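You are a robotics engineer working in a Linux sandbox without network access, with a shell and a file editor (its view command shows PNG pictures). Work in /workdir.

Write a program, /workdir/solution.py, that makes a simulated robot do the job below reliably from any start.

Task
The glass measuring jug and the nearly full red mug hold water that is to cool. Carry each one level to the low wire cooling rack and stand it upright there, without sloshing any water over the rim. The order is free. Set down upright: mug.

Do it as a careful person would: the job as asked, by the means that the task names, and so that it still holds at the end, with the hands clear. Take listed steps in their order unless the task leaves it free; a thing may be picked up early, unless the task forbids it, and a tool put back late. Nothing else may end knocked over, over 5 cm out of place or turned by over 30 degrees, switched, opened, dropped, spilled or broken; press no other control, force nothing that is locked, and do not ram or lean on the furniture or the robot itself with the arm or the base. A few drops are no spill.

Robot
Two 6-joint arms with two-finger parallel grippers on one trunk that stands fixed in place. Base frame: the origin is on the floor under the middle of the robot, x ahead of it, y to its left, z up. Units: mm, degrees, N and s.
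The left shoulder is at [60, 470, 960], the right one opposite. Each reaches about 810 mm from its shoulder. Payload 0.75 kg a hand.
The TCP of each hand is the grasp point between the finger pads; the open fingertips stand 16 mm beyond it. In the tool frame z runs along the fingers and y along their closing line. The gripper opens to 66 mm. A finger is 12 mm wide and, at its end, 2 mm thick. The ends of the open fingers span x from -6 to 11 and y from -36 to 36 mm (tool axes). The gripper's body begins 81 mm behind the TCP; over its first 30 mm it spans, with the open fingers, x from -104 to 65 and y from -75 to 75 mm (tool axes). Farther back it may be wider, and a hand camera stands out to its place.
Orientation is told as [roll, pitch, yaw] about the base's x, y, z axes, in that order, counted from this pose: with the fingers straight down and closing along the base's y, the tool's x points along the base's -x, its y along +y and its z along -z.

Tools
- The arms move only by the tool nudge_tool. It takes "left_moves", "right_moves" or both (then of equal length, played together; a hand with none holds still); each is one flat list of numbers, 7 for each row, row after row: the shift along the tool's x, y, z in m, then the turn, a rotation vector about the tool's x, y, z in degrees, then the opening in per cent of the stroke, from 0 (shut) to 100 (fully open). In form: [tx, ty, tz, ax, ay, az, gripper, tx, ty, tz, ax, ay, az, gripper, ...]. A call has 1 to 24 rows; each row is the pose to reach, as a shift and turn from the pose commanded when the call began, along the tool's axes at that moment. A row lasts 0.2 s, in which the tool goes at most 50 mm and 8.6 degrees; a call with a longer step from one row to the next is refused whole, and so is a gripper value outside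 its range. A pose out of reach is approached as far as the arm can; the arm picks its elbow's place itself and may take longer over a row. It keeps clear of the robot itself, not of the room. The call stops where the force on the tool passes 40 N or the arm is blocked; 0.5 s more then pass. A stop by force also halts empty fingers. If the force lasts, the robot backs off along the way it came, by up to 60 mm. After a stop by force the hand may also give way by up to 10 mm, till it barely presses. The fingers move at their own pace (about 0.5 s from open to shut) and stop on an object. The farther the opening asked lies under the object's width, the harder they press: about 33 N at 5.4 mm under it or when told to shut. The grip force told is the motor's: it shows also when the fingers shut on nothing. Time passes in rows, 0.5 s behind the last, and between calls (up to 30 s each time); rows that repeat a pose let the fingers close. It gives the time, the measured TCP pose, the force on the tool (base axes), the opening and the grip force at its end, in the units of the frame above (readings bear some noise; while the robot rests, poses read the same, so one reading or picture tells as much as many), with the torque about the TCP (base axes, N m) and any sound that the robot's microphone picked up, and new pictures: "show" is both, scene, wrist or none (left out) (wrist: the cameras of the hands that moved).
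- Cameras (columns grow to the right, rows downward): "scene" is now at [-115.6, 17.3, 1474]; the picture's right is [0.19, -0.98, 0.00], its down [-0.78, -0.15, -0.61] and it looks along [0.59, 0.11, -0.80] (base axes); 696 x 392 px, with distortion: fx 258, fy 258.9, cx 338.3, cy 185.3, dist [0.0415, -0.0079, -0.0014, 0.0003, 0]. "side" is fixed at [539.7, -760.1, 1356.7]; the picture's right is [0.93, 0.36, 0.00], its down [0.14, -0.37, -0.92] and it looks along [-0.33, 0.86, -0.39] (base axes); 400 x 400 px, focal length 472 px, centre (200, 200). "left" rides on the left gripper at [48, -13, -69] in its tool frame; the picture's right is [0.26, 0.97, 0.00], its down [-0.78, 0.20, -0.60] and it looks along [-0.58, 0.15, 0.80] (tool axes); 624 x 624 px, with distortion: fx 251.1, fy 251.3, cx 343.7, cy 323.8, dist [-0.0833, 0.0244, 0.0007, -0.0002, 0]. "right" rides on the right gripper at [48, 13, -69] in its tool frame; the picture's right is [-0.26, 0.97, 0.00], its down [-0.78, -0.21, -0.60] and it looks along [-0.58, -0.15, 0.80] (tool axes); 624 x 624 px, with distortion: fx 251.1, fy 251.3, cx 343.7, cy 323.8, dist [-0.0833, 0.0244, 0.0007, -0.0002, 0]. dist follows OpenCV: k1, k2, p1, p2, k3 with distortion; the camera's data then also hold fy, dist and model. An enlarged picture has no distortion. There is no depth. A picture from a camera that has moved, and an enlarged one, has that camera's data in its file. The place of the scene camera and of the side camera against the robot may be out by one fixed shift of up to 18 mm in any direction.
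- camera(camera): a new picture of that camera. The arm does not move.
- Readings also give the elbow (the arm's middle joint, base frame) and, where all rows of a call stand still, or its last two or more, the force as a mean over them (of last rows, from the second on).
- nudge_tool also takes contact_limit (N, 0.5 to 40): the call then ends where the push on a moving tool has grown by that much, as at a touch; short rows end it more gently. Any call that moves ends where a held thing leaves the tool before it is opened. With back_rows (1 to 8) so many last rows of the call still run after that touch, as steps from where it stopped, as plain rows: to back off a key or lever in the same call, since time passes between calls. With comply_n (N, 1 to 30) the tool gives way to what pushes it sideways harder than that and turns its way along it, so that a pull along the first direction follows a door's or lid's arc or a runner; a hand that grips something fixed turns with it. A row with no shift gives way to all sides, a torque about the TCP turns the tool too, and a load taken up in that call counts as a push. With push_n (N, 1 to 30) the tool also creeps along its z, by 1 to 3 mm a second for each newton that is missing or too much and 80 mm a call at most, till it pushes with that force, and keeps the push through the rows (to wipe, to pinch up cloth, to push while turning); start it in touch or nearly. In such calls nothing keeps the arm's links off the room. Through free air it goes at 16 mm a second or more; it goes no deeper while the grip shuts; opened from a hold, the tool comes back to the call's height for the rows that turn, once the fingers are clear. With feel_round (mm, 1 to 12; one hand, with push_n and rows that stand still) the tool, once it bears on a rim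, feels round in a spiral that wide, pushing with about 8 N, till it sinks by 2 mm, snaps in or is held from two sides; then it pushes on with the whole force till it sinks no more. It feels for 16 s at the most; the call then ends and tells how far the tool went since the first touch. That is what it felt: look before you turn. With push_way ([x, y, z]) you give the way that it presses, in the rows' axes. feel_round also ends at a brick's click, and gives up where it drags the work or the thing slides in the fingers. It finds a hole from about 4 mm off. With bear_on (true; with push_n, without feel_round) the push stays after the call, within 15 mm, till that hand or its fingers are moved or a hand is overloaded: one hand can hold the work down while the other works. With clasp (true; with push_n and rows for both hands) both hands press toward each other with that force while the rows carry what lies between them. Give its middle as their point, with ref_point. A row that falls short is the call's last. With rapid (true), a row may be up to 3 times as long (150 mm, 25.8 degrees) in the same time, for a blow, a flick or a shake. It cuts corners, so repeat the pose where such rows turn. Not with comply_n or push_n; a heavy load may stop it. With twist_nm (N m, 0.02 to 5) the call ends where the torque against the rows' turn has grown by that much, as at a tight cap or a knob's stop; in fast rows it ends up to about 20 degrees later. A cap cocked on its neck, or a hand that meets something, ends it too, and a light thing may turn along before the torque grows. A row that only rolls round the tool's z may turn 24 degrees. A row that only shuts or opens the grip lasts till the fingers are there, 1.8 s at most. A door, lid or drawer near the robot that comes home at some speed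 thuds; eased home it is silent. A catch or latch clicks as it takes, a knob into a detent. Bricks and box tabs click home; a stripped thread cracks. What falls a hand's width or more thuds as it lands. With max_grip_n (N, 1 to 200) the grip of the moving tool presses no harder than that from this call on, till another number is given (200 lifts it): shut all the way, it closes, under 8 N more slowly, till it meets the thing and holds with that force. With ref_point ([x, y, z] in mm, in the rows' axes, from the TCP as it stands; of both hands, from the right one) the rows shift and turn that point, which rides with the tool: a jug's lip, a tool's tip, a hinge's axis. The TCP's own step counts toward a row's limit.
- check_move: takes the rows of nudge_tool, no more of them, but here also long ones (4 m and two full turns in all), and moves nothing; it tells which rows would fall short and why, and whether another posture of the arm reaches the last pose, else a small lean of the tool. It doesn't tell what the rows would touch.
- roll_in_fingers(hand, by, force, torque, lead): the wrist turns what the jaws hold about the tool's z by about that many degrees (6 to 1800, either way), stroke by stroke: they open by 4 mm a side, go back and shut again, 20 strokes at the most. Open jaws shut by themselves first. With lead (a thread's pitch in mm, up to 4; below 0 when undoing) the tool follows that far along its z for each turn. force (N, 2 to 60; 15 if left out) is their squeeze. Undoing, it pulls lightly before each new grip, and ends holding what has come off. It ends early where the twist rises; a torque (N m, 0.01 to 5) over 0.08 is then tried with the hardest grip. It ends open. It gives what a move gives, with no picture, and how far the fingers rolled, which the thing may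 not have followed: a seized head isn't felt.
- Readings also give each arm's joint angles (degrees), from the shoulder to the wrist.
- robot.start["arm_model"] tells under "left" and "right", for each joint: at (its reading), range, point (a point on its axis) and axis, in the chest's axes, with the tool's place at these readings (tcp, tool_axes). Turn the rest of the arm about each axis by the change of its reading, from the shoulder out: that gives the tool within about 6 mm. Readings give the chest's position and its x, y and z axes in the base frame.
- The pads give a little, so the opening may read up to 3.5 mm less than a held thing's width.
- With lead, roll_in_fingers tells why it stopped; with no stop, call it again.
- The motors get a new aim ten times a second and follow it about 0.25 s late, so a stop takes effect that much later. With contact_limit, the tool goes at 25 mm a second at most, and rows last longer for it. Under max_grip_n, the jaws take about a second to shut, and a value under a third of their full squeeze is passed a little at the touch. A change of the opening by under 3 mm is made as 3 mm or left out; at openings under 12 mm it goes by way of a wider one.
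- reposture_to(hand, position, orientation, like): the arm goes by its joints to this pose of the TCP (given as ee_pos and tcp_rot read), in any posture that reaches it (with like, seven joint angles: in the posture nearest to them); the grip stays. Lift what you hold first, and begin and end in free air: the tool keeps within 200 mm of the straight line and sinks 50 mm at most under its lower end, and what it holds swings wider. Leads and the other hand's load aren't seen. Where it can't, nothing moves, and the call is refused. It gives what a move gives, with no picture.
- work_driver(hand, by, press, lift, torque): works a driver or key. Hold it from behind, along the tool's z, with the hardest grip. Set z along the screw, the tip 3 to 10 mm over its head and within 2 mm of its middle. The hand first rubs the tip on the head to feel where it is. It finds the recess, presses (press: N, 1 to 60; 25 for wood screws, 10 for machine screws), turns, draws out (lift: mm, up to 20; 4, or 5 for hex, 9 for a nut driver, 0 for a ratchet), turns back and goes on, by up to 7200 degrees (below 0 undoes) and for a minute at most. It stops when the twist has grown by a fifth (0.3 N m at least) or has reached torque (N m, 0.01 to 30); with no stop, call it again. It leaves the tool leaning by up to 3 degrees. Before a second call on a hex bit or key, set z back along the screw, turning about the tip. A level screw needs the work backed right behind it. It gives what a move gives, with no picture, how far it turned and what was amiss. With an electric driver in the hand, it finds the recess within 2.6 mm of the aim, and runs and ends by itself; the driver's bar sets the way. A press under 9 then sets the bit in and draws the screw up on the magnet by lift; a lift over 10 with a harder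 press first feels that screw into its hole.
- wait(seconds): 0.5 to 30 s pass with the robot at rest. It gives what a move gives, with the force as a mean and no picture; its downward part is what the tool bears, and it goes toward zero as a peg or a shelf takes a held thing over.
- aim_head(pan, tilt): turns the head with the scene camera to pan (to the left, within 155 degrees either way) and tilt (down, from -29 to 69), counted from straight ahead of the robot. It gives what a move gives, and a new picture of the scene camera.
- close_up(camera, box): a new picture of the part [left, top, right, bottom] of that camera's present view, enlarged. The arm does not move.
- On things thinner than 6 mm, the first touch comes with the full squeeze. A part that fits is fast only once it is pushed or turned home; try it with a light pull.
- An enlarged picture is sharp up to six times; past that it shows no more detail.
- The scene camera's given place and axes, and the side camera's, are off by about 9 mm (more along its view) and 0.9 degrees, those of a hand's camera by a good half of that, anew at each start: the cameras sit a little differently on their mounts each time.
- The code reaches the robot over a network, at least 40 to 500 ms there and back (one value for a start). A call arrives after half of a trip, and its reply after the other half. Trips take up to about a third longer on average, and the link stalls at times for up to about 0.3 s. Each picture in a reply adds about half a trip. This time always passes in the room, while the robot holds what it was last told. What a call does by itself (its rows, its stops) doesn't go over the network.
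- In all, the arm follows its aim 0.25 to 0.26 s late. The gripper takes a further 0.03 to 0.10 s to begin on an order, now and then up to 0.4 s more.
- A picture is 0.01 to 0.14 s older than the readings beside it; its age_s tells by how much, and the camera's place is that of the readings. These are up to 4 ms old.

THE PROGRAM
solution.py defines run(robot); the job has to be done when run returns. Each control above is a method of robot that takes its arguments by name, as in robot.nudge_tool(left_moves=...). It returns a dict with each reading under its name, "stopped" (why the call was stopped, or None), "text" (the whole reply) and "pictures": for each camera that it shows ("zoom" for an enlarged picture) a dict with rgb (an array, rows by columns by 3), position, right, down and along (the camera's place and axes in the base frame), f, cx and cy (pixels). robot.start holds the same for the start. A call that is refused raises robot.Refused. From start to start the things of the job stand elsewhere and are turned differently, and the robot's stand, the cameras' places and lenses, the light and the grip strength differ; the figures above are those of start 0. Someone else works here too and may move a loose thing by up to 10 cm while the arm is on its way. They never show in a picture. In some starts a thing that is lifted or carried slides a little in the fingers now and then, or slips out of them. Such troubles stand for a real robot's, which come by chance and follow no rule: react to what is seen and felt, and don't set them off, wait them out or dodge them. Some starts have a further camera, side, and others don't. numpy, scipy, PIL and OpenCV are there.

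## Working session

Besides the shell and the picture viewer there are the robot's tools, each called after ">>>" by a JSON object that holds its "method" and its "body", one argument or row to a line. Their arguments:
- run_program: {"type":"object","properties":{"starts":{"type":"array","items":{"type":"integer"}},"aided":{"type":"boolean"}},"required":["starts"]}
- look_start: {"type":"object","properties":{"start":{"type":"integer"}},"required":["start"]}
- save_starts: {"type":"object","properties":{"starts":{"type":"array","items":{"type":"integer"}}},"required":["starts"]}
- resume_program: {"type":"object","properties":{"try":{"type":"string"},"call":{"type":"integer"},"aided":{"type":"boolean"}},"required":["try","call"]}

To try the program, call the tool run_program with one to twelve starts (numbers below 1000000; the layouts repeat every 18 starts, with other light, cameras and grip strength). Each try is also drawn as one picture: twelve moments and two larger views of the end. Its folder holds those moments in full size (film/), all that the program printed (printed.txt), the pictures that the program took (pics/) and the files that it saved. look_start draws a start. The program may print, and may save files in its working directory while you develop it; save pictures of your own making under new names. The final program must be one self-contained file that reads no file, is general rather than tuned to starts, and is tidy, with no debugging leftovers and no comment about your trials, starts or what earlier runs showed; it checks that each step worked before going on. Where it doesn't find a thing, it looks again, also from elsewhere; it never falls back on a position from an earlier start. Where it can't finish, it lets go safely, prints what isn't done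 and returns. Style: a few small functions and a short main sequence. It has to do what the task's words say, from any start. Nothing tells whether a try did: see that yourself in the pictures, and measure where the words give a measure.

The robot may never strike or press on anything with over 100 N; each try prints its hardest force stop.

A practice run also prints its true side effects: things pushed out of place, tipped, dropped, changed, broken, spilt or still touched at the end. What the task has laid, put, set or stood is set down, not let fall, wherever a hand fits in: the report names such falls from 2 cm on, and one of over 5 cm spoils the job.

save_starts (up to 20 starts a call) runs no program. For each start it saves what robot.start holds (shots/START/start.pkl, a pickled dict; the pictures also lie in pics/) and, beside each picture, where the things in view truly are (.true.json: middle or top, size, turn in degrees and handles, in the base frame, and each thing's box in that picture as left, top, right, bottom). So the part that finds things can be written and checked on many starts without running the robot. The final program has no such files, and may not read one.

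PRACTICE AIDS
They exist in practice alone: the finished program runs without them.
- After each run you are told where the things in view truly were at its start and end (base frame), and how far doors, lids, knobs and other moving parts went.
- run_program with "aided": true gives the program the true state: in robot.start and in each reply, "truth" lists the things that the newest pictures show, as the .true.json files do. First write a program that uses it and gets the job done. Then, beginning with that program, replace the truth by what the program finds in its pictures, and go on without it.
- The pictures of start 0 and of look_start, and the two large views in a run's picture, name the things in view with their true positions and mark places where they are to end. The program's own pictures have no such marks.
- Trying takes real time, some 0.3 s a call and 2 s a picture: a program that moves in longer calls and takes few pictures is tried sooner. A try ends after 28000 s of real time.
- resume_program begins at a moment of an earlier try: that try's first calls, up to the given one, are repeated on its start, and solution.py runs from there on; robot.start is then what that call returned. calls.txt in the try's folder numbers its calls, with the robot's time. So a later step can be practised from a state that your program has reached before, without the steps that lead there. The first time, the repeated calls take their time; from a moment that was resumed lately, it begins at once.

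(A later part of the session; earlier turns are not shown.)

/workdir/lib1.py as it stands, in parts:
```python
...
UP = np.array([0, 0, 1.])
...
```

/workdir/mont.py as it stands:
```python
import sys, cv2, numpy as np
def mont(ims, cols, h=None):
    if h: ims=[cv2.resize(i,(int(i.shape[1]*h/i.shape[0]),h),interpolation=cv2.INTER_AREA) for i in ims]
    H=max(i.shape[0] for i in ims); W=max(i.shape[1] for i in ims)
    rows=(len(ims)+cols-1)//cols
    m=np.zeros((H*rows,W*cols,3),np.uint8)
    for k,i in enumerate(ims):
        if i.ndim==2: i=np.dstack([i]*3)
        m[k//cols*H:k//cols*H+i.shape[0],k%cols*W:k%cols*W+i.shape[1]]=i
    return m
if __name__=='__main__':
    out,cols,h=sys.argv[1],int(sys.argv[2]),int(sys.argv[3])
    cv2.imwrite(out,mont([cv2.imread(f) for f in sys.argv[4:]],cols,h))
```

>>> {"method": "run_program", "body": {
  "starts": [1,2,3,4,5,6],
  "aided": true
}}

```text
start 1: the program ran to its end; ended at 101 s after 43 calls; force stops 0; side effects: none; picture: runs/005_start1/film.png
truly, at the start (base frame, mm): glass measuring jug middle [365.0, 503.0, 965.0], turned 108.0 degrees; cooling rack top [374.0, 133.0, 928.0], turned -85.0 degrees; mug middle [440.0, -171.0, 957.0], turned -123.0 degrees; cooling rack middle [374.0, 133.0, 919.0], turned -85.0 degrees; near left burner knob middle [621.0, -569.0, 926.0], turned to 0.0 degrees (shut 0.0, open 200.0); milk pan middle [710.0, -365.0, 973.0], turned 45.0 degrees
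truly, at the end (base frame, mm): glass measuring jug middle [349.0, 488.0, 965.0], turned 105.0 degrees; cooling rack top [374.0, 133.0, 928.0], turned -85.0 degrees; mug middle [378.0, 16.0, 975.0], turned -100.0 degrees; near left burner knob middle [621.0, -569.0, 926.0], turned to 0.0 degrees (shut 0.0, open 200.0); clear bowl cover middle [710.0, 641.0, 1142.0], turned -90.0 degrees; stand mixer whisk middle [710.0, 647.0, 1314.0], turned to 0.0 degrees (shut 0.0, open 360.0)
truly, parts that move: near left burner knob turns from 0 (shut) to 200 (open) degrees: 0 at the start, 0 to 0 on the way, 0 at the end; stand mixer whisk turns from 0 (shut) to 360 (open) degrees: 0 at the start, 0 to 0 on the way, 0 at the end
  35.   -8.] err [0.9 0.8 2.1] [ 0.5 -0.6  0.1] Fz 6.2 gap 0.0 j7 155.4  [349.0, 488.0, 965.0] 105.0 tilt 0
 85.2 l lower [ 313.  215. 1026.  118.   35.   -8.] err [1.5 0.7 2.1] [ 0.5 -0.6  0.1] Fz 7.1 gap 0.0 j7 155.2  [349.0, 488.0, 965.0] 105.0 tilt 0
 86.5 l lower [ 313.  215. 1020.  118.   35.   -8.] err [0.7 1.5 1.9] [ 0.5 -0.6  0.2] Fz 7.4 gap 0.0 j7 155.1  [349.0, 488.0, 965.0] 105.0 tilt 0
 87.8 l lower [ 313.  215. 1014.  118.   35.   -8.] err [0.6 1.6 1.5] [ 0.5 -0.7  0.2] Fz 6.5 gap 0.0 j7 154.8  [349.0, 488.0, 965.0] 105.0 tilt 0
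 92.6 l open [ 313.  215. 1014.  118.   35.   -8.] err [-0.1  1.4  1.1] [ 0.5 -0.4  0.1] Fz 0.7 gap 40.0 j7 154.7  [349.0, 488.0, 965.0] 105.0 tilt 0
 94.9 l up [ 313.  215. 1092.  118.   35.   -8.] err [  2.1  -0.4 -11.5] [1.5 0.6 0.1] Fz -7.9 gap 40.0 j7 156.7  [349.0, 488.0, 965.0] 105.0 tilt 0
100.4 l park [ 300.  540. 1200.    0.    0.    0.] err [ 1.5  0.1 -3.7] [-0.4  0.9 -0.1] Fz -6.0 gap 65.9 j7 -16.5  [349.0, 488.0, 965.0] 105.0 tilt 0
............................................................................................................................................................................................................................................................................................................................................................................................................................................................................................................................................................................................................................................................................................................................................................................................................................................................................................................................................................................................................................................................................................................................................................................................................................................................................................................................................................................................................................................................................................................................................................

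start 2: the program crashed; ended at 39 s after 17 calls; force stops 0; side effects: spilled 26 ml or g; something was spilt; picture: runs/005_start2/film.png
truly, at the start (base frame, mm): glass measuring jug middle [373.0, 383.0, 965.0], turned -104.0 degrees; cooling rack top [436.0, -29.0, 928.0], turned 103.0 degrees; mug middle [524.0, -373.0, 957.0], turned 170.0 degrees; cooling rack middle [436.0, -29.0, 919.0], turned 103.0 degrees
truly, at the end (base frame, mm): glass measuring jug middle [373.0, 383.0, 965.0], turned -104.0 degrees; cooling rack top [436.0, -29.0, 928.0], turned 103.0 degrees; mug middle [519.0, -338.0, 957.0], turned 164.0 degrees; milk pan middle [760.0, -465.0, 973.0], turned 45.0 degrees; cooling rack middle [436.0, -29.0, 919.0], turned 103.0 degrees; oblong cake pan middle [835.0, -168.0, 953.0], turned -87.0 degrees; near left burner knob middle [671.0, -669.0, 926.0], turned to 0.0 degrees (shut 0.0, open 200.0)
truly, parts that move: near left burner knob turns from 0 (shut) to 200 (open) degrees: 0 at the start, 0 to 0 on the way, 0 at the end; near right burner knob turns from 0 (shut) to 200 (open) degrees: 0 at the start, 0 to 0 on the way, 0 at the end; far right burner knob turns from 0 (shut) to 200 (open) degrees: 0 at the start, 0 to 0 on the way, 0 at the end
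  [373.0, 383.0, 965.0] -104.0 tilt 0
  8.1 r park [ 300. -540. 1200.    0.    0.    0.] err [ 0.  -1.9 -2.2] [ 1.   0.3 -0.1] Fz -15.4 gap 66.1 j7 -17.0  [524.0, -373.0, 957.0] 170.0 tilt 0
-25 -1
 19.2 r hover [ 484. -362. 1156.  166.   35.    0.] err [ 2.2  1.  -8.5] [ 0.3  1.4 -0.2] Fz 8.0 gap 66.1 j7 -141.5  [524.0, -373.0, 957.0] 170.0 tilt 0
 21.4 r pre [ 534. -412. 1061.  166.   35.    0.] err [-0.4  0.8  3.5] [ 1.1 -0.2 -0.1] Fz 7.9 gap 66.1 j7 -145.8  [524.0, -373.0, 957.0] 170.0 tilt 0
 22.9 r pre2 [ 534. -412. 1061.  166.   35.    0.] err [-0.6  0.6  2.6] [ 1.1 -0.2 -0.1] Fz 5.4 gap 39.9 j7 -145.8  [524.0, -373.0, 957.0] 170.0 tilt 0
 25.4 r down [ 534. -412. 1006.  166.   35.    0.] err [0.  0.8 3.9] [ 1.  -0.2 -0.2] Fz 6.7 gap 39.9 j7 -141.4  [524.0, -373.0, 957.0] 170.0 tilt 0
 29.5 r close [ 534. -412. 1006.  166.   35.    0.] err [-0.2  1.3  1.9] [ 0.8 -0.1  0.1] Fz 4.7 gap 5.7 j7 -141.3  [531.0, -373.0, 958.0] 160.0 tilt 0
 32.1 r lift [ 534. -412. 1031.  166.   35.    0.] err [ -2.8   0.5 -13.5] [0.2 2.  0.2] Fz -12.2 gap 5.3 j7 -143.8  [530.0, -376.0, 963.0] 159.0 tilt 4
 34.7 r lift [ 534. -412. 1061.  166.   35.    0.] err [  0.    0.9 -20.2] [0.1 2.8 0.2] Fz -14.9 gap 5.3 j7 -146.2  [532.0, -375.0, 986.0] 159.0 tilt 4
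stretch 454.0997114069013 478.8620818375838
 38.1 r carry [ 470. -172. 1053.  195.   35.    0.] err [  41.3 -150.8   -4.3] [ -0.1   1.5 -18.3] Fz -0.3 gap 0.0 j7 -144.8 stopped in row 10 (right hand): the held thing left the tool; the commanded pose is now the measured one [519.0, -338.0, 957.0] 164.0 tilt 0
Traceback (most recent call last):
  File "solution.py", line 92, in run
    for dz in (36, 30, 24, 18, 12): a.move(q2+up(dz), speed=20, tag='lower')
                                    ~~~~~~^^^^^^^^^^^^^^^^^^^^^^^^^^^^^^^^^^
  File "solution.py", line 33, in move
    s.last = r = s.robot.nudge_tool(**{s.side+'_moves': rows}, **(kw if k+24 >= len(t) else {}))
                 ~~~~~~~~~~~~~~~~~~^^^^^^^^^^^^^^^^^^^^^^^^^^^^^^^^^^^^^^^^^^^^^^^^^^^^^^^^^^^^^
Refused: row 1 steps farther than a row can; nothing moved

start 3: the program ran to its end; ended at 110 s after 43 calls; force stops 0; side effects: none; picture: runs/005_start3/film.png
truly, at the start (base frame, mm): glass measuring jug middle [392.0, 449.0, 965.0], turned 135.0 degrees; cooling rack top [403.0, 30.0, 928.0], turned -87.0 degrees; mug middle [467.0, -265.0, 957.0], turned -5.0 degrees; cooling rack middle [403.0, 30.0, 919.0], turned -87.0 degrees
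truly, at the end (base frame, mm): glass measuring jug middle [401.0, 132.0, 983.0], turned 114.0 degrees; cooling rack top [403.0, 30.0, 928.0], turned -87.0 degrees; mug middle [424.0, -53.0, 975.0], turned 34.0 degrees; clear bowl cover middle [710.0, 591.0, 1142.0], turned -90.0 degrees; near left burner knob middle [621.0, -619.0, 926.0], turned to 0.0 degrees (shut 0.0, open 200.0); stand mixer whisk middle [710.0, 597.0, 1314.0], turned to 0.0 degrees (shut 0.0, open 360.0); steel mixer bowl middle [718.0, 566.0, 1029.0], turned -71.0 degrees
truly, parts that move: stand mixer whisk turns from 0 (shut) to 360 (open) degrees: 0 at the start, 0 to 0 on the way, 0 at the end; near left burner knob turns from 0 (shut) to 200 (open) degrees: 0 at the start, 0 to 0 on the way, 0 at the end; stand mixer speed dial turns from 0 (shut) to 180 (open) degrees: 0 at the start, 0 to 0 on the way, 0 at the end
err [-1.7  1.2  3.2] [0.  0.  0.1] Fz 5.8 gap 5.9 j7 152.5  [397.0, 124.0, 989.0] 111.0 tilt 7
 94.7 l lower [ 343.  119. 1026.  111.   35.   -8.] err [-1.2  1.   5.2] [ 0.  -0.   0.1] Fz 6.6 gap 5.8 j7 152.3  [399.0, 124.0, 988.0] 109.0 tilt 5
 96.6 l lower [ 343.  119. 1020.  111.   35.   -8.] err [-1.7  0.1  7.2] [-0.4 -0.3 -0.3] Fz 9.0 gap 5.0 j7 151.5  [402.0, 122.0, 987.0] 107.0 tilt 4
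 98.1 l lower [ 343.  119. 1014.  111.   35.   -8.] err [-0.6 -0.9 11.4] [-1.1 -1.  -0.3] Fz 15.8 gap 4.9 j7 151.1  [405.0, 120.0, 989.0] 106.0 tilt 6
101.7 l open [ 343.  119. 1014.  111.   35.   -8.] err [-0.7  1.2  3.5] [-0.5 -0.4 -0.2] Fz 3.3 gap 39.4 j7 150.7  [401.0, 132.0, 983.0] 114.0 tilt 0
104.1 l up [ 343.  119. 1092.  111.   35.   -8.] err [ -0.5   0.4 -13.5] [ 1.   0.7 -0.1] Fz -8.8 gap 39.4 j7 154.0  [401.0, 132.0, 983.0] 114.0 tilt 0
109.5 l park [ 300.  540. 1200.    0.    0.    0.] err [ 0.7  3.  -7.5] [-1.5  1.4  0.2] Fz -5.8 gap 66.1 j7 -17.1  [401.0, 132.0, 983.0] 114.0 tilt 0
............................................................................................................................................................................................................................................................................................................................................................................................................................................................................................................................................................................................................................................................................................................................................................................................................................................................................................................................................................................................................................................................................................................................................................................................................................................................................................................................................................................................................................................................................................................................................................

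start 4: the program ran to its end; ended at 115 s after 44 calls; force stops 0; side effects: mug tipped; spilled 269 ml or g; something was spilt; picture: runs/005_start4/film.png
truly, at the start (base frame, mm): glass measuring jug middle [480.0, 365.0, 965.0], turned 160.0 degrees; cooling rack top [450.0, 0.0, 928.0], turned -90.0 degrees; mug middle [370.0, -313.0, 957.0], turned -171.0 degrees; cooling rack middle [450.0, 0.0, 919.0], turned -90.0 degrees
truly, at the end (base frame, mm): glass measuring jug middle [462.0, 99.0, 983.0], turned 137.0 degrees; cooling rack top [450.0, 4.0, 928.0], turned -90.0 degrees; mug middle [425.0, -251.0, 941.0], turned -170.0 degrees
truly, parts that move: near left burner knob turns from 0 (shut) to 200 (open) degrees: 0 at the start, 0 to 0 on the way, 0 at the end; stand mixer whisk turns from 0 (shut) to 360 (open) degrees: 0 at the start, 0 to 0 on the way, 0 at the end
.   -8.] err [0.8 0.9 1.7] [-0.3  0.   0.5] Fz 5.0 gap 5.1 j7 152.1  [459.0, 95.0, 986.0] 132.0 tilt 4
100.7 l lower [ 396.   92. 1026.  113.   35.   -8.] err [0.7 0.8 4.4] [-0.4 -0.3  0.3] Fz 5.9 gap 4.7 j7 151.6  [460.0, 95.0, 985.0] 131.0 tilt 2
101.9 l lower [ 396.   92. 1020.  113.   35.   -8.] err [ 0.5 -0.6  8.5] [-0.6 -0.4  0.1] Fz 7.9 gap 4.7 j7 151.6  [462.0, 94.0, 985.0] 131.0 tilt 1
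103.2 l lower [ 396.   92. 1014.  113.   35.   -8.] err [ 1.3 -1.9 13.5] [-1.3 -0.8  0.3] Fz 13.9 gap 4.7 j7 151.6  [462.0, 94.0, 984.0] 132.0 tilt 1
106.7 l open [ 396.   92. 1014.  113.   35.   -8.] err [ 0.9 -0.1  6.6] [-0.7 -0.4  0.1] Fz -0.4 gap 39.8 j7 150.8  [462.0, 99.0, 983.0] 137.0 tilt 0
109.0 l up [ 396.   92. 1092.  113.   35.   -8.] err [  1.5  -1.7 -13.7] [ 1.   1.2 -0.2] Fz -9.4 gap 39.8 j7 153.4  [462.0, 99.0, 983.0] 137.0 tilt 0
114.3 l park [ 300.  540. 1200.    0.    0.    0.] err [ 2.   3.7 -8.4] [-1.8  1.3  0.2] Fz -4.7 gap 65.1 j7 -17.3  [462.0, 99.0, 983.0] 137.0 tilt 0
............................................................................................................................................................................................................................................................................................................................................................................................................................................................................................................................................................................................................................................................................................................................................................................................................................................................................................................................................................................................................................................................................................................................................................................................................................................................................................................................................................................................................................................................................................................................................................

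start 5: the program ran to its end; ended at 110 s after 44 calls; force stops 0; side effects: none; picture: runs/005_start5/film.png
truly, at the start (base frame, mm): glass measuring jug middle [429.0, 334.0, 965.0], turned 162.0 degrees; cooling rack top [392.0, 9.0, 928.0], turned -95.0 degrees; mug middle [449.0, -438.0, 957.0], turned -159.0 degrees; cooling rack middle [392.0, 9.0, 919.0], turned -95.0 degrees
truly, at the end (base frame, mm): glass measuring jug middle [426.0, 100.0, 983.0], turned 138.0 degrees; cooling rack top [392.0, 9.0, 928.0], turned -95.0 degrees; mug middle [379.0, -101.0, 975.0], turned -101.0 degrees; clear bowl cover middle [710.0, 541.0, 1142.0], turned -90.0 degrees; stand mixer speed dial middle [655.0, 762.0, 1080.0], turned to 0.0 degrees (shut 0.0, open 180.0); near left burner knob middle [621.0, -669.0, 926.0], turned to 0.0 degrees (shut 0.0, open 200.0); stand mixer whisk middle [710.0, 547.0, 1314.0], turned to 0.0 degrees (shut 0.0, open 360.0); steel mixer bowl middle [718.0, 516.0, 1029.0], turned -71.0 degrees; milk pan middle [710.0, -465.0, 973.0], turned 45.0 degrees
truly, parts that move: stand mixer whisk turns from 0 (shut) to 360 (open) degrees: 0 at the start, 0 to 0 on the way, 0 at the end; stand mixer speed dial turns from 0 (shut) to 180 (open) degrees: 0 at the start, 0 to 0 on the way, 0 at the end; near left burner knob turns from 0 (shut) to 200 (open) degrees: 0 at the start, 0 to 0 on the way, 0 at the end; near right burner knob turns from 0 (shut) to 200 (open) degrees: 0 at the start, 0 to 0 on the way, 0 at the end
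 13.7] [-1.4 -1.2 -0.1] Fz 15.3 gap 4.8 j7 -152.6  [425.0, 102.0, 984.0] 139.0 tilt 2
 94.3 l lower [ 422.  173. 1026. -201.   35.    8.] err [ 1.9 -1.6 19.3] [-1.9 -1.8 -0.2] Fz 19.3 gap 4.8 j7 -152.6  [426.0, 101.0, 984.0] 139.0 tilt 2
 95.5 l lower [ 422.  173. 1020. -201.   35.    8.] err [ 2.2 -1.8 25.1] [-2.3 -2.3 -0.3] Fz 22.2 gap 5.1 j7 -152.3  [426.0, 101.0, 984.0] 139.0 tilt 2
 96.7 l lower [ 422.  173. 1014. -201.   35.    8.] err [ 3.4 -1.9 30.8] [-2.8 -3.  -0.3] Fz 25.8 gap 5.1 j7 -152.1  [427.0, 100.0, 984.0] 138.0 tilt 2
 99.3 l open [ 422.  173. 1014. -201.   35.    8.] err [ 2.5 -3.9 31.7] [-2.7 -3.4 -1.2] Fz -1.8 gap 5.3 j7 -153.2  [426.0, 99.0, 983.0] 138.0 tilt 0
101.4 l up [ 422.  173. 1092. -201.   35.    8.] err [ -4.5   3.8 -12.5] [-1.9 -2.  -0.6] Fz -9.3 gap 39.2 j7 -154.2  [426.0, 100.0, 983.0] 138.0 tilt 0
110.4 l park [ 300.  540. 1200.    0.    0.    0.] err [ -5.5  12.7 -31.9] [-4.3 -2.4 -0.8] Fz -4.5 gap 66.0 j7 -22.6  [426.0, 100.0, 983.0] 138.0 tilt 0
.........................................................................................................................................................................................................................................................................................................................................................................................................................................................................................................................................................................................................................................................................................................................................................................................................................................................................................................................................................................................................................................................................................................................................................................................................................................................................................................................................................................................................................................................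...................................................................................................

start 6: the program crashed; ended at 93 s after 32 calls; force stops 0; side effects: measuring jug is still touched; picture: runs/005_start6/film.png
truly, at the start (base frame, mm): glass measuring jug middle [390.0, 424.0, 965.0], turned 9.0 degrees; cooling rack top [469.0, 24.0, 928.0], turned 93.0 degrees; mug middle [408.0, -329.0, 957.0], turned -89.0 degrees; cooling rack middle [469.0, 24.0, 919.0], turned 93.0 degrees
truly, at the end (base frame, mm): glass measuring jug middle [390.0, 436.0, 1003.0], turned 8.0 degrees; cooling rack top [469.0, 24.0, 928.0], turned 93.0 degrees; mug middle [485.0, -95.0, 975.0], turned -63.0 degrees; steel mixer bowl middle [768.0, 516.0, 1029.0], turned -71.0 degrees; clear bowl cover middle [760.0, 541.0, 1142.0], turned -90.0 degrees; stand mixer speed dial middle [705.0, 762.0, 1080.0], turned to 0.0 degrees (shut 0.0, open 180.0); stand mixer middle [760.0, 647.0, 1054.0], turned -90.0 degrees
truly, parts that move: stand mixer speed dial turns from 0 (shut) to 180 (open) degrees: 0 at the start, 0 to 0 on the way, 0 at the end
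0 tilt 2
 44.3 r lower [ 440.  -72. 1030. -112.   35.    0.] err [-0.1 -1.7 -0.5] [-0.1  0.8 -0.6] Fz 1.3 gap 5.6 j7 146.4  [486.0, -96.0, 977.0] -61.0 tilt 2
 45.8 r lower [ 440.  -72. 1024. -112.   35.    0.] err [ 1.1 -0.1  4.8] [ 0.5  0.4 -0.8] Fz 11.7 gap 5.6 j7 146.1  [487.0, -94.0, 977.0] -61.0 tilt 2
 47.1 r lower [ 440.  -72. 1018. -112.   35.    0.] err [ 0.9 -0.5 10.6] [ 0.9 -0.2 -0.6] Fz 13.7 gap 5.6 j7 145.5  [487.0, -94.0, 977.0] -61.0 tilt 2
 50.8 r open [ 440.  -72. 1018. -112.   35.    0.] err [-0.2 -1.   5.5] [ 0.5 -0.2 -0. ] Fz 1.6 gap 39.1 j7 144.7  [485.0, -95.0, 975.0] -63.0 tilt 0
 53.1 r up [ 440.  -72. 1096. -112.   35.    0.] err [-1.2 -1.6  2.4] [0.3 0.  0.2] Fz -9.1 gap 39.1 j7 149.8  [485.0, -95.0, 975.0] -63.0 tilt 0
 58.6 r park [ 300. -540. 1200.    0.    0.    0.] err [ 3.  -3.1 -5.4] [ 1.6  0.8 -0.3] Fz 4.4 gap 64.2 j7 -17.0  [485.0, -95.0, 975.0] -63.0 tilt 0
25 1
 66.6 l hover [ 353.  409. 1152. -162.   35.    0.] err [ 1.3  0.7 -2.7] [-0.6  0.8  0.2] Fz 8.1 gap 66.0 j7 -134.6  [390.0, 424.0, 965.0] 9.0 tilt 0
 68.9 l pre [ 392.  482. 1057. -162.   35.    8.] err [0.4 0.2 2.6] [-1.1 -0.5 -0.1] Fz 7.5 gap 66.0 j7 -158.2  [390.0, 424.0, 965.0] 9.0 tilt 0
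 70.5 l pre2 [ 392.  482. 1057. -162.   35.    8.] err [0.2 1.1 1.5] [-1.1 -0.4 -0.2] Fz 4.3 gap 40.0 j7 -158.4  [390.0, 424.0, 965.0] 9.0 tilt 0
 72.9 l down [ 392.  482. 1002. -162.   35.    8.] err [-0.5  0.   3.6] [-1.1 -0.3 -0.1] Fz 7.0 gap 40.0 j7 -156.8  [390.0, 424.0, 965.0] 9.0 tilt 0
 86.3 l close [ 392.  482. 1002. -162.   35.    8.] err [-0.3 -0.7  1.9] [-1.  -0.3 -0.3] Fz 1.6 gap 7.4 j7 -156.6  [389.0, 425.0, 966.0] 8.0 tilt 1
 88.8 l lift [ 392.  482. 1027. -162.   35.    8.] err [ -3.5  -0.2 -13.5] [-0.7  2.2 -0.4] Fz -14.2 gap 7.8 j7 -157.4  [387.0, 430.0, 969.0] 8.0 tilt 6
 92.3 l lift [ 392.  482. 1074. -162.   35.    8.] err [ -0.9   1.7 -19.3] [-0.4  3.3 -0.4] Fz -16.5 gap 8.7 j7 -158.7  [390.0, 436.0, 1003.0] 8.0 tilt 12
Traceback (most recent call last):
  File "solution.py", line 87, in run
    rack = thing(r, 'cooling rack') or thing(r0, 'cooling rack'); u = way(rack['yaw']); u *= np.sign(u[1]*a.sh[1])
                                                                          ~~~~^^^^^^^
TypeError: 'NoneType' object is not subscriptable
```

```bash
cd /workdir; for s in 1 3 4 5; do echo == $s; grep -E "l (close|lift|carry)" runs/005_start$s/printed.txt | sed -E 's/ +/ /g; s/\[[^]]*\] err//; s/j7 [^ ]*//'; done; echo; grep -E " r (down|close|lift|carry|lower|open|up)" runs/005_start4/printed.txt | sed -E 's/ +/ /g;s/j7 [^ ]*//'
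```

```text
== 1
 68.8 l close  [ 0.5 -2. 3.1] [-0.7 -0.6 0. ] Fz 5.3 gap 7.6  [362.0, 512.0, 966.0] 120.0 tilt 1
 71.2 l lift  [-2.8 -0.3 -9.6] [-1.2 1.5 0.2] Fz -14.6 gap 7.9  [356.0, 509.0, 971.0] 121.0 tilt 8
 74.4 l lift  [ 0.1 0. -9.8] [-1. 0.7 -0.1] Fz 0.4 gap 0.0  stopped in row 10 (left hand): the held thing left the tool; the commanded pose is now the measured one [349.0, 488.0, 965.0] 105.0 tilt 0
 80.0 l carry  [-1. 3.1 -2.6] [0.7 0.2 0.4] Fz -2.8 gap 0.0  [349.0, 488.0, 965.0] 105.0 tilt 0
== 3
 77.1 l close  [0.2 0.4 2.3] [-0.6 -0.3 -0.2] Fz 1.3 gap 6.8  [389.0, 454.0, 966.0] 142.0 tilt 1
 79.7 l lift  [ -2.9 1.3 -11.7] [-0.8 2. 0.1] Fz -15.6 gap 6.7  [384.0, 450.0, 970.0] 141.0 tilt 7
 83.1 l lift  [ -1.6 0.8 -14.2] [-1. 2.6 0. ] Fz -16.7 gap 6.8  [384.0, 444.0, 1010.0] 141.0 tilt 13
 88.9 l carry  [-3.2 4.1 -7.9] [0.7 1.3 0.7] Fz -13.2 gap 6.8  [391.0, 128.0, 1007.0] 113.0 tilt 12
== 4
 84.0 l close  [0.4 0.8 4.7] [-1.1 -0.6 -0. ] Fz 2.7 gap 5.5  [478.0, 367.0, 966.0] 163.0 tilt 0
 86.4 l lift  [ -3.1 2. -13.8] [-0.2 2.1 0.5] Fz -14.5 gap 5.5  [472.0, 366.0, 967.0] 163.0 tilt 4
 89.7 l lift  [ -0.4 -0.1 -21.7] [-0. 3.3 0.5] Fz -18.6 gap 5.9  [471.0, 360.0, 1001.0] 163.0 tilt 8
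 95.3 l carry  [-1.2 5.4 -9.5] [0.6 1.4 1.1] Fz -12.7 gap 5.5  [453.0, 100.0, 1004.0] 133.0 tilt 7
== 5
 78.9 l close  [-0.3 -1.6 2.7] [-1.1 -0.4 -0. ] Fz 4.0 gap 7.7  [426.0, 334.0, 967.0] 159.0 tilt 2
 81.1 l lift  [ -3.9 0.1 -15.5] [-0.2 2.2 -0.1] Fz -15.7 gap 7.5  [422.0, 340.0, 967.0] 159.0 tilt 4
 84.2 l lift  [ -3. 2. -15.3] [-0. 2.2 -0.4] Fz -16.7 gap 5.9  [426.0, 343.0, 986.0] 164.0 tilt 10
 89.7 l carry  [-3.3 5. -6.3] [ 1. 1. -0.2] Fz -14.4 gap 5.9  [418.0, 119.0, 987.0] 139.0 tilt 10

 24.4 r down [ 389. -347. 1006. 181. 35. 0.] err [ 0.1 -0.7 6.3] [ 1.1 -0.5 -0.2] Fz 7.4 gap 40.2  [370.0, -313.0, 957.0] -171.0 tilt 0
 33.3 r close [ 389. -347. 1006. 181. 35. 0.] err [ 0. -1.6 3.8] [ 0.7 -0.5 -0. ] Fz 8.0 gap 4.3  [372.0, -308.0, 958.0] -174.0 tilt 0
 35.7 r lift [ 389. -347. 1031. 181. 35. 0.] err [ -3.2 -0.4 -10.4] [-0.3 1.7 0.4] Fz -13.2 gap 3.5  [371.0, -314.0, 961.0] -175.0 tilt 8
 38.2 r lift [ 389. -347. 1061. 181. 35. 0.] err [ -1. 0.1 -16.5] [-0.8 2.5 0.5] Fz -15.9 gap 3.5  [373.0, -315.0, 984.0] -175.0 tilt 10
 43.0 r carry [ 461. -145. 1053. 198. 35. 0.] err [-11.2 -31.1 4.3] [ 0.5 -0.1 -2.6] Fz -2.2 gap 0.0  stopped in row 18 (right hand): the held thing left the tool; the commanded pose is now the measured one [425.0, -251.0, 941.0] -170.0 tilt 89
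 46.3 r lower [ 461. -145. 1042. 198. 35. 0.] err [-1.1 -3.4 2.4] [ 0.3 -0. -0. ] Fz -4.1 gap 0.0  [425.0, -251.0, 941.0] -170.0 tilt 89
 47.6 r lower [ 461. -145. 1036. 198. 35. 0.] err [ 0.6 -1.3 9. ] [ 0.9 -0.6 -0. ] Fz 7.3 gap 0.0  [425.0, -251.0, 941.0] -170.0 tilt 89
 48.9 r lower [ 461. -145. 1030. 198. 35. 0.] err [ 0.7 -1. 8.9] [ 0.9 -0.6 -0. ] Fz 7.3 gap 0.0  [425.0, -251.0, 941.0] -170.0 tilt 89
 50.2 r lower [ 461. -145. 1024. 198. 35. 0.] err [ 0.2 -1.2 9.2] [ 0.9 -0.6 -0.1] Fz 6.6 gap 0.0  [425.0, -251.0, 941.0] -170.0 tilt 89
 51.5 r lower [ 461. -145. 1018. 198. 35. 0.] err [-0.1 -1.3 8.6] [ 0.8 -0.6 -0. ] Fz 6.4 gap 0.0  [425.0, -251.0, 941.0] -170.0 tilt 89
 55.0 r open [ 461. -145. 1018. 198. 35. 0.] err [-0.5 -1.1 5.4] [ 0.4 -0.3 -0.2] Fz -1.6 gap 40.2  [425.0, -251.0, 941.0] -170.0 tilt 89
 57.3 r up [ 461. -145. 1096. 198. 35. 0.] err [ 1. 0.2 -6.5] [-0.4 0.6 -0.2] Fz -8.1 gap 40.2  [425.0, -251.0, 941.0] -170.0 tilt 89
```

```bash
cd /workdir; cat > ana.py <<'EOF'
import pickle, numpy as np, cv2, glob
from scipy.spatial.transform import Rotation as Ro
from mont import mont
np.set_printoptions(precision=1, suppress=True, linewidth=200)
def load(d):
    L=pickle.load(open(d+'/log.pkl','rb'))
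    for e in L:
        for p in e[3].get('pictures',{}).values():
            if p['rgb'].ndim<3: p['rgb']=cv2.imdecode(p['rgb'],1)
    return L
def show(ims,cols,h=None,f='my/a.png'):
    cv2.imwrite(f,mont([i[...,::-1] if i.ndim==3 else i for i in ims],cols,h))
def thing(r, name):
    for t in r.get('truth', []):
        if name in t['name'] and 'centre' in t: return t
EOF
python3 -c "
from ana import *
for s in (5,3):
  L=load(f'runs/005_start{s}')
  for side,tag,q,r in L:
    if side=='head': continue
    ex=[l for l in r['text'].split('\n') if not l.startswith(('left_','right_','chest','head','time','left joints','right joints'))]
    if ex: print(s,side,tag,ex)
L=load('runs/005_start5')
for side,tag,q,r in L:
    if side=='left' and tag=='open': print(r['text'])
"; tail -12 runs/005_start5/calls.txt
```

```text
5 left open ["left hand out of reach, approached as far as the arm can: row 1 (row 1: the arm can't take that pose from this posture; short by 0.0 mm and 4.0 degrees)"]
time: 99.3
left_ee_pos: [424.7, 168.9, 1045.7]
left_tcp_rot: [11.9, 38.6, 164.8]
left_contact_force: [-3.4, 0.6, -1.8]
left_mean force: [-1.32, -0.28, 0.46]
left_moment: [0.02, -0.35, -0.1]
left_finger_gap: 5.3
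left_grasp_force: 14.0
left_joint angles: [41.7, -1.5, 0.0, 103.6, -8.2, 38.3, -153.2]
left_elbow: [99.1, 435.9, 1261.2]
left hand out of reach, approached as far as the arm can: row 1 (row 1: the arm can't take that pose from this posture; short by 0.0 mm and 4.0 degrees)
right_ee_pos: [301.6, -543.9, 1195.7]
right_tcp_rot: [1.1, 0.3, -0.3]
right_contact_force: [2.2, 0.1, 1.2]
right_mean force: [3.18, -0.83, 1.17]
right_moment: [0.01, 0.01, -0.01]
right_finger_gap: 65.1
right_grasp_force: 0.1
right_joint angles: [-17.8, -14.1, 0.0, 78.5, 1.1, 116.3, -17.1]
right_elbow: [45.0, -465.1, 1265.0]
left joints allow a turn about the tool's z of: [20.0, -320.0]
chest position: [-0.0, 0.1, 960.1]
chest axes: [[1.0, 0.0, 0.0], [0.0, 1.0, 0.0], [0.0, 0.0, 1.0]]
head pan, tilt: [5.1, 45.0]
33 89.7 s nudge_tool
34 89.8 s close_up
35 92.0 s nudge_tool
36 93.2 s nudge_tool
37 94.3 s nudge_tool
38 95.5 s nudge_tool
39 96.7 s nudge_tool
40 99.3 s nudge_tool
41 101.4 s nudge_tool
42 106.8 s nudge_tool
43 110.4 s nudge_tool
44 110.4 s close_up
```

```bash
cd /workdir; cat >> ana.py <<'EOF'
from scipy.optimize import least_squares
DOWN = np.diag([-1., 1, -1]); UP = np.array([0, 0, 1.])
def rot(ax, a): return Ro.from_euler(ax, a, degrees=True).as_matrix()
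def way(a): return rot('z', a)[:, 0]
def rv(w): return Ro.from_rotvec(w, degrees=True).as_matrix()
class View:
    def __init__(s, p):
        s.rgb=p['rgb']; s.o=np.array(p['position'],float)
        s.R=Ro.from_matrix(np.c_[p['right'],p['down'],p['along']]).as_matrix()
        s.K=np.array([[p['f'],0,p['cx']],[0,p.get('fy',p['f']),p['cy']],[0,0,1.]]); s.dist=np.array(p.get('dist',np.zeros(5)),float)
    def rays(s, px):
        u=cv2.undistortPoints(np.array(px,float).reshape(-1,1,2),s.K,s.dist).reshape(-1,2)
        return np.c_[u,np.ones(len(u))]@s.R.T
    def ground(s, px, z=910):
        r=s.rays(px); return s.o+r*((z-s.o[2])/r[:,2:])
    def project(s, P):
        c=(np.asarray(P,float)-s.o)@s.R; x,y=c[...,0]/c[...,2],c[...,1]/c[...,2]; r2=x*x+y*y
        k1,k2,p1,p2,k3=s.dist; g=1+r2*(k1+r2*(k2+r2*k3))
        return np.stack([(x*g+2*p1*x*y+p2*(r2+2*x*x))*s.K[0,0]+s.K[0,2],(y*g+2*p2*x*y+p1*(r2+2*y*y))*s.K[1,1]+s.K[1,2]],-1)
    def ortho(s, c, half, mm=1., z=910):
        x,y=np.meshgrid(c[0]-np.arange(-half[0],half[0],mm),c[1]-np.arange(-half[1],half[1],mm),indexing='ij')
        px=s.project(np.stack([x,y,x*0+z],-1)).astype(np.float32)
        return cv2.remap(s.rgb,px,None,cv2.INTER_LINEAR)
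    def feats(s):
        if not hasattr(s,'k'):
            k,s.d=cv2.SIFT_create(contrastThreshold=.02).detectAndCompute(cv2.cvtColor(s.rgb,cv2.COLOR_RGB2GRAY),None); s.k=np.array([a.pt for a in k])
        return s.k,s.d
def pair(A,B,tol=25):
    (ka,da),(kb,db)=A.feats(),B.feats()
    m=[a for a,b in cv2.BFMatcher().knnMatch(da,db,k=2) if a.distance<.8*b.distance]
    pa,pb=ka[[a.queryIdx for a in m]],kb[[a.trainIdx for a in m]]
    ga,gb=A.ground(pa),B.ground(pb)
    ok=(np.linalg.norm(ga-gb,axis=1)<tol)&(np.linalg.norm((gb-B.o)[:,:2],axis=1)<300)
    H,inl=cv2.findHomography(ga[ok,:2],gb[ok,:2],cv2.RANSAC,1.5)
    inl=inl.ravel()>0
    return pa[ok][inl],pb[ok][inl]
def bundle(V):
    M=[(i,j,*pair(V[i],V[j])) for i in range(len(V)) for j in range(i+1,len(V))]
    M=[(i,j,V[i].rays(a),V[j].rays(b)) for i,j,a,b in M]
    def poses(x):
        x=np.r_[0,0,0,x[0],x[1],0,x[2:]].reshape(-1,6)
        return [(v.o+e[:3],rv(e[3:])) for v,e in zip(V,x)]
    def f(x):
        P=poses(x); out=[]
        for i,j,a,b in M:
            a=a@P[i][1].T; b=b@P[j][1].T
            g=P[i][0]+a*((910-P[i][0][2])/a[:,2:])-P[j][0]
            out.append((g/np.linalg.norm(g,axis=1,keepdims=True)-b/np.linalg.norm(b,axis=1,keepdims=True)).ravel()*250)
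        return np.concatenate(out)
    r=least_squares(f,np.zeros(6*len(V)-4),loss='soft_l1',f_scale=.3)
    return poses(r.x),[len(m[2]) for m in M],np.median(abs(r.fun))
EOF
python3 -c "
from ana import *
for s in (1,3,4,5):
  L=load(f'runs/005_start{s}')
  for sd in ('right','left'):
    E=[(tag,r) for side,tag,q,r in L if side==sd and sd in r['pictures'] and tag!='carry']
    V=[View(r['pictures'][sd]) for _,r in E]
    P,n,res=bundle(V)
    print(s,sd,n,round(res,2), 'pair01',Ro.from_matrix(bundle(V[:2])[0][0][1]).as_rotvec(degrees=True))
    for (tag,r),v,(o,R) in zip(E,V,P):
        tcp=np.array(r[sd+'_ee_pos'])
        print('   ',tag,'rot',Ro.from_matrix(R).as_rotvec(degrees=True),'tcp',o+R@(tcp-v.o)-tcp)
"
```

```text
1 right [613, 208, 99, 131, 496, 174, 380, 1052, 305, 411] 0.09 pair01 [ 2.5 -0.3  0. ]
    hover rot [ 2.5 -0.4  0. ] tcp [0.6 3.7 0.2]
    pre rot [ 2.4 -0.1 -0.5] tcp [1.4 1.2 3.9]
    down rot [ 2.1 -0.3 -0.8] tcp [2.1 1.  6. ]
    close rot [ 2.  -0.3 -0.8] tcp [2.  1.2 6.1]
    lift rot [ 2.2 -0.3 -0.6] tcp [1.3 2.2 4.7]
1 left [864, 512, 542, 943, 1039, 986, 1611, 1832, 942, 1223] 0.06 pair01 [ 1.6 -0.9  0. ]
    hover rot [ 1.6 -0.8  0. ] tcp [ 1.2  2.3 -0.4]
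    pre rot [ 1.2 -1.2 -0.1] tcp [-0.9  1.8  2.2]
    down rot [ 1.4 -1.1 -0.1] tcp [-1.4  2.1  1.9]
    close rot [ 1.4 -1.  -0. ] tcp [-1.5  2.4  1.8]
    lift rot [ 1.2 -1.2 -0.1] tcp [-0.8  1.7  2.2]
3 right [492, 234, 65, 107, 621, 169, 372, 883, 351, 612] 0.08 pair01 [-7.9 -3.5  0. ]
    hover rot [-7.6 -3.6  0. ] tcp [  5.2 -11.1  -1. ]
    pre rot [-7.2 -4.5  1.3] tcp [ 10.8 -10.9   2.1]
    down rot [-7.2 -4.5  2.2] tcp [ 9.6 -8.9  3.1]
    close rot [-7.2 -4.5  2.2] tcp [ 9.2 -8.8  3.1]
    lift rot [-7.1 -4.5  1.8] tcp [ 11.  -10.2   2.2]
3 left [881, 478, 440, 668, 986, 861, 1324, 1535, 925, 916] 0.08 pair01 [-2.  -0.8  0. ]
    hover rot [-2.  -0.8  0. ] tcp [ 1.2 -2.9  0.4]
    pre rot [-2.4  0.1  0.6] tcp [-0.9 -3.8 -2.6]
    down rot [-2.3  0.2  1. ] tcp [-0.6 -3.  -3.5]
    close rot [-2.3  0.2  1.1] tcp [-0.5 -2.7 -3.4]
    lift rot [-2.4  0.2  0.6] tcp [-1.2 -4.  -2.6]
4 right [811, 595, 559, 701, 1007, 944, 1209, 1909, 1230, 1350] 0.05 pair01 [-2.  -2.2  0. ]
    hover rot [-2.  -2.2  0. ] tcp [ 3.2 -2.9 -0.3]
    pre rot [-2.1 -2.3 -0.2] tcp [ 0.8 -7.7  1.3]
    down rot [-2.  -2.2 -0.1] tcp [ 1.2 -7.1  2.1]
    close rot [-2.  -2.2 -0.1] tcp [ 0.8 -7.1  2.2]
    lift rot [-2.  -2.3 -0. ] tcp [ 1.5 -7.6  1.8]
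4 left [1240, 813, 706, 954, 1431, 1152, 1776, 2686, 1585, 1742] 0.05 pair01 [-1.5 -2.   0. ]
    hover rot [-1.5 -2.   0. ] tcp [ 2.9 -2.2  0. ]
    pre rot [-2.2 -1.3 -0.1] tcp [-0.5 -1.5  2.8]
    down rot [-2.  -1.4  0.3] tcp [ 0.1 -0.4  4.4]
    close rot [-2.  -1.4  0.3] tcp [ 0.2 -0.6  4.5]
    lift rot [-2.2 -1.3 -0.1] tcp [-0.1 -1.7  3. ]
5 right [758, 510, 364, 384, 989, 547, 555, 1027, 730, 818] 0.07 pair01 [-4.1 -2.7  0. ]
    hover rot [-4.1 -2.7  0. ] tcp [ 3.9 -6.  -0.9]
    pre rot [-4.2 -3.   0.3] tcp [ 9.9 -5.4 -1.8]
    down rot [-4.3 -2.9  0.5] tcp [ 9.7 -5.4 -3.2]
    close rot [-4.3 -2.9  0.5] tcp [ 9.5 -5.5 -3.2]
    lift rot [-4.  -2.9  0.6] tcp [ 9.6 -5.4 -3. ]
5 left [1035, 623, 519, 868, 1332, 1076, 1964, 1940, 1268, 1249] 0.05 pair01 [1.  0.9 0. ]
    hover rot [1.1 0.9 0. ] tcp [-1.3  1.5 -0.2]
    pre rot [ 0.8  1.6 -0.8] tcp [ 0.7 -0.5 -5.3]
    down rot [ 0.8  1.6 -1. ] tcp [ 1.  -0.4 -7.2]
    close rot [ 0.8  1.6 -1. ] tcp [ 0.8 -0.6 -7.2]
    lift rot [ 0.8  1.6 -0.8] tcp [ 0.3 -0.  -5.3]
```

```bash
cd /workdir; python3 -c "
from ana import *
ims=[]
for sd,tg in (('right','pre'),('left','hover'),('left','pre')):
 for s in (1,3,4,5):
  L=load(f'runs/005_start{s}')
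  for side,tag,q,r in L:
    if side==sd and tag==tg: ims.append(cv2.resize(r['pictures'][sd]['rgb'][170:410,230:490],None,fx=1.5,fy=1.5,interpolation=cv2.INTER_CUBIC))
show(ims,4)
"
```

```text
(no output)
```

View /workdir/my/a.png

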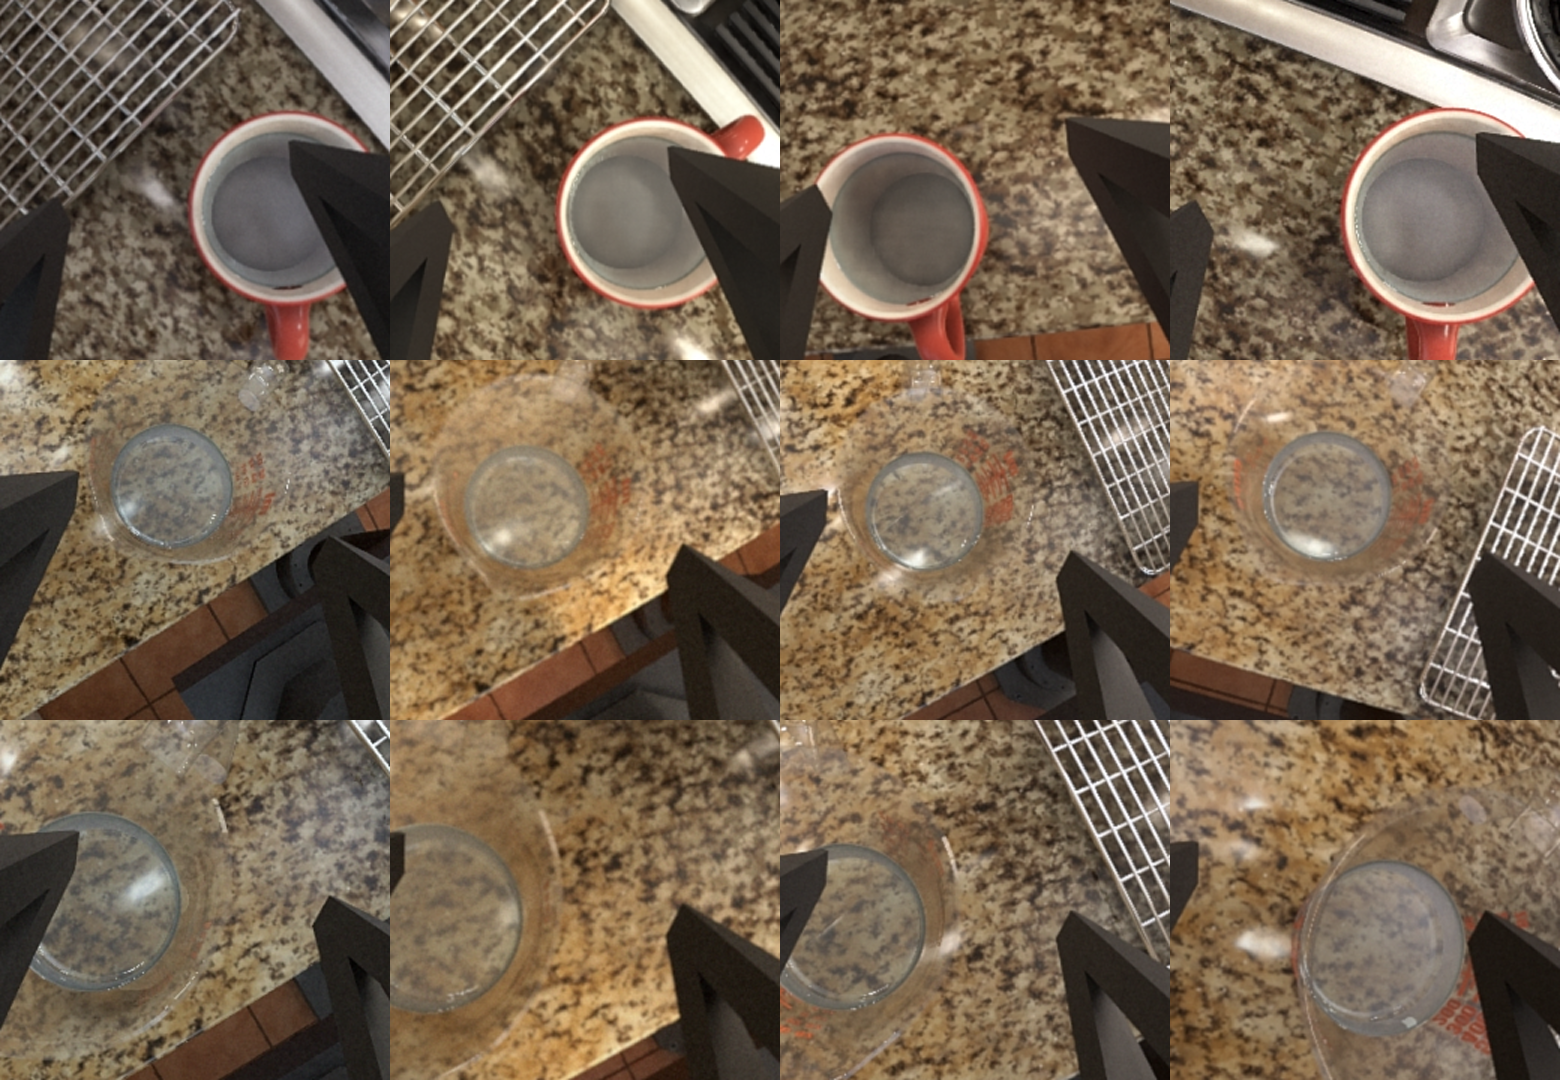

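```bash
cd /workdir; cat > fing.py <<'EOF'
from ana import *
from scipy.ndimage import map_coordinates
from scipy.optimize import minimize
def toolview(r, sd):
    v=View(r['pictures'][sd]); R=rot('xyz',r[sd+'_tcp_rot'])@DOWN
    v.o=R.T@(v.o-r[sd+'_ee_pos']); v.R=R.T@v.R; v.gap=r[sd+'_finger_gap']
    v.f=np.log(v.rgb.astype(np.float32)[...,0]+8)
    return v
def sample(img,px):
    px=np.asarray(px,np.float32); sh=px.shape[:-1]
    return cv2.remap(img,px.reshape(-1,sh[-1],2),None,cv2.INTER_LINEAR,borderMode=cv2.BORDER_REPLICATE).reshape(sh+img.shape[2:])
def outline(m,gap):
    xa,xb,xc,t,xd,yd,ya=m
    P=np.array([[xa,ya,-20],[xb,0,16],[xc,0,16],[xc,t,16],[xd,yd,-10]])+[0,gap/2,0]
    L=np.concatenate([np.linspace(P[i],P[i+1],n,endpoint=False) for i,n in enumerate((24,8,2,24))])
    return np.array([L*[1,-1,1],L[::-1]])
def score(v,img,m,S,w=1.):
    px=v.project(outline(m,v.gap)[None]-S[:,None,None])
    t=np.gradient(px,axis=-2); n=t[...,::-1]*[-1,1]/np.linalg.norm(t,axis=-1,keepdims=True)
    return np.tanh(3*(sample(img,px+w*n)-sample(img,px-w*n))).mean((1,2))
def fit(v,m,x=np.zeros(3),steps=((12,1.,2),(1.5,.3,1),(.3,.075,1))):
    for half,st,w in steps:
        g=np.arange(-half,half+1e-6,st); S=x+np.stack(np.meshgrid(g,g,g),-1).reshape(-1,3)
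        img=cv2.GaussianBlur(v.f,(0,0),w*.7)
        sc=np.concatenate([score(v,img,m,S[i:i+2000],w) for i in range(0,len(S),2000)]); x=S[sc.argmax()]
    return x,sc.max()
if __name__=='__main__':
    V=[]
    for i in range(18):
        s=pickle.load(open(f'shots/{i}/start.pkl','rb'))
        V+=[toolview(s,'left'),toolview(s,'right')]
    v=V[1]
    for px,y in (((268,283),-33),((276,305),-33),((243,490),-33),((440,240),33),((441,270),33),((560,490),33),((150,352),-43),((560,247),43)):
        r=v.rays([px])[0]; print(px,v.o+r*(y-v.o[1])/r[1], v.o+r*(16-v.o[2])/r[2])
    m=np.array([-16,-4,4,1,14,12,0.])
    for it in range(4):
        X=[fit(v,m)[0] for v in V] if it<2 else [fit(v,m,x,((3,.5,1.5),(.5,.125,1)))[0] for v,x in zip(V,X)]
        X=np.array(X); w=(4,2,1,1)[it]
        I=[cv2.GaussianBlur(v.f,(0,0),w*.7) for v in V]
        r=minimize(lambda p:-np.mean([score(v,im,p[:7],(x+p[7:]*[0,1 if k%2 else -1,1])[None],w)[0] for k,(v,im,x) in enumerate(zip(V,I,X))]),np.r_[m,0,0,0],method='Powell',options=dict(maxfev=1500))
        m=r.x[:7]; print(it,r.x.round(2).tolist(),r.fun,X[::2].mean(0),X[1::2].mean(0),X.std(0))
    ims=[]
    for v in V[:12]:
        x,sc=fit(v,m); print(x,round(sc,2))
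        im=cv2.resize(v.rgb,None,fx=1,fy=1)
        for p in v.project(outline(m,v.gap)-x).reshape(-1,2): cv2.circle(im,tuple(int(round(a)) for a in p),1,(0,255,0),-1)
        ims.append(im[200:460,150:540])
    show(ims,4)
EOF
time python3 fing.py
```

```text
(268, 283) [  7.1 -33.   29.7] [ 12.7 -26.7  16. ]
(276, 305) [ -3. -33.  27.] [  2.8 -27.8  16. ]
(243, 490) [-17.1 -33.  -43.7] [-170.1 -139.9   16. ]
(440, 240) [18.7 33.   1.6] [12.8 37.2 16. ]
(441, 270) [ 8.9 33.   2.1] [ 1.3 37.1 16. ]
(560, 490) [ -0.2  33.  -55.6] [-257.2  144.7   16. ]
(150, 352) [ 21.2 -43.  -26.6] [ -5.4 -98.5  16. ]
(560, 247) [ 26.   43.  -30.5] [-0.1 80.2 16. ]
0 [-12.76, -5.55, 3.61, 2.09, 9.68, 12.79, 0.52, 0.0, -0.37, -0.91] -0.8476792 [-4.9 -0.2 -0.1] [-2.7  0.5 -4.3] [4.6 3.3 6.7]
1 [-14.28, -5.79, 4.26, 1.74, 9.64, 12.65, 1.31, 0.0, 0.11, 0.6] -0.889319 [-4.8  0.  -0.9] [-4.6 -1.5 -1.4] [4.4 3.3 5.6]
2 [-16.8, -5.58, 4.2, 1.77, 9.99, 11.33, 2.62, 0.0, 0.15, -0.14] -0.8035018 [-4.7 -0.1 -0.5] [-4.5 -1.5 -1.1] [4.5 3.3 5.7]
3 [-16.89, -5.62, 4.2, 1.82, 9.99, 11.33, 2.65, 0.0, 0.0, -0.0] -0.8075723 [-4.7 -0.2 -0.7] [-4.5 -1.3 -1.2] [4.5 3.3 5.9]
[-6.9 -3.5  4.8] 0.82
[-7.2 -4.2 -2.8] 0.79
[-7.8 -6.8 -2.2] 0.88
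[ 2.2  0.7 -8. ] 0.9
[ -5.    1.7 -10.2] 0.86
[-2.7  1.8 -3.7] 0.81
[-7.4  4.7  5.4] 0.81
[ 3.5  3.9 -8.5] 0.81
[-0.8  1.6 -3.4] 0.94
[-5.8  0.7 -3.2] 0.65
[-7.7  2.2  9.4] 0.87
[-6.9  0.   8. ] 0.89
real	0m44.434s
user	0m41.867s
sys	0m4.188s
```

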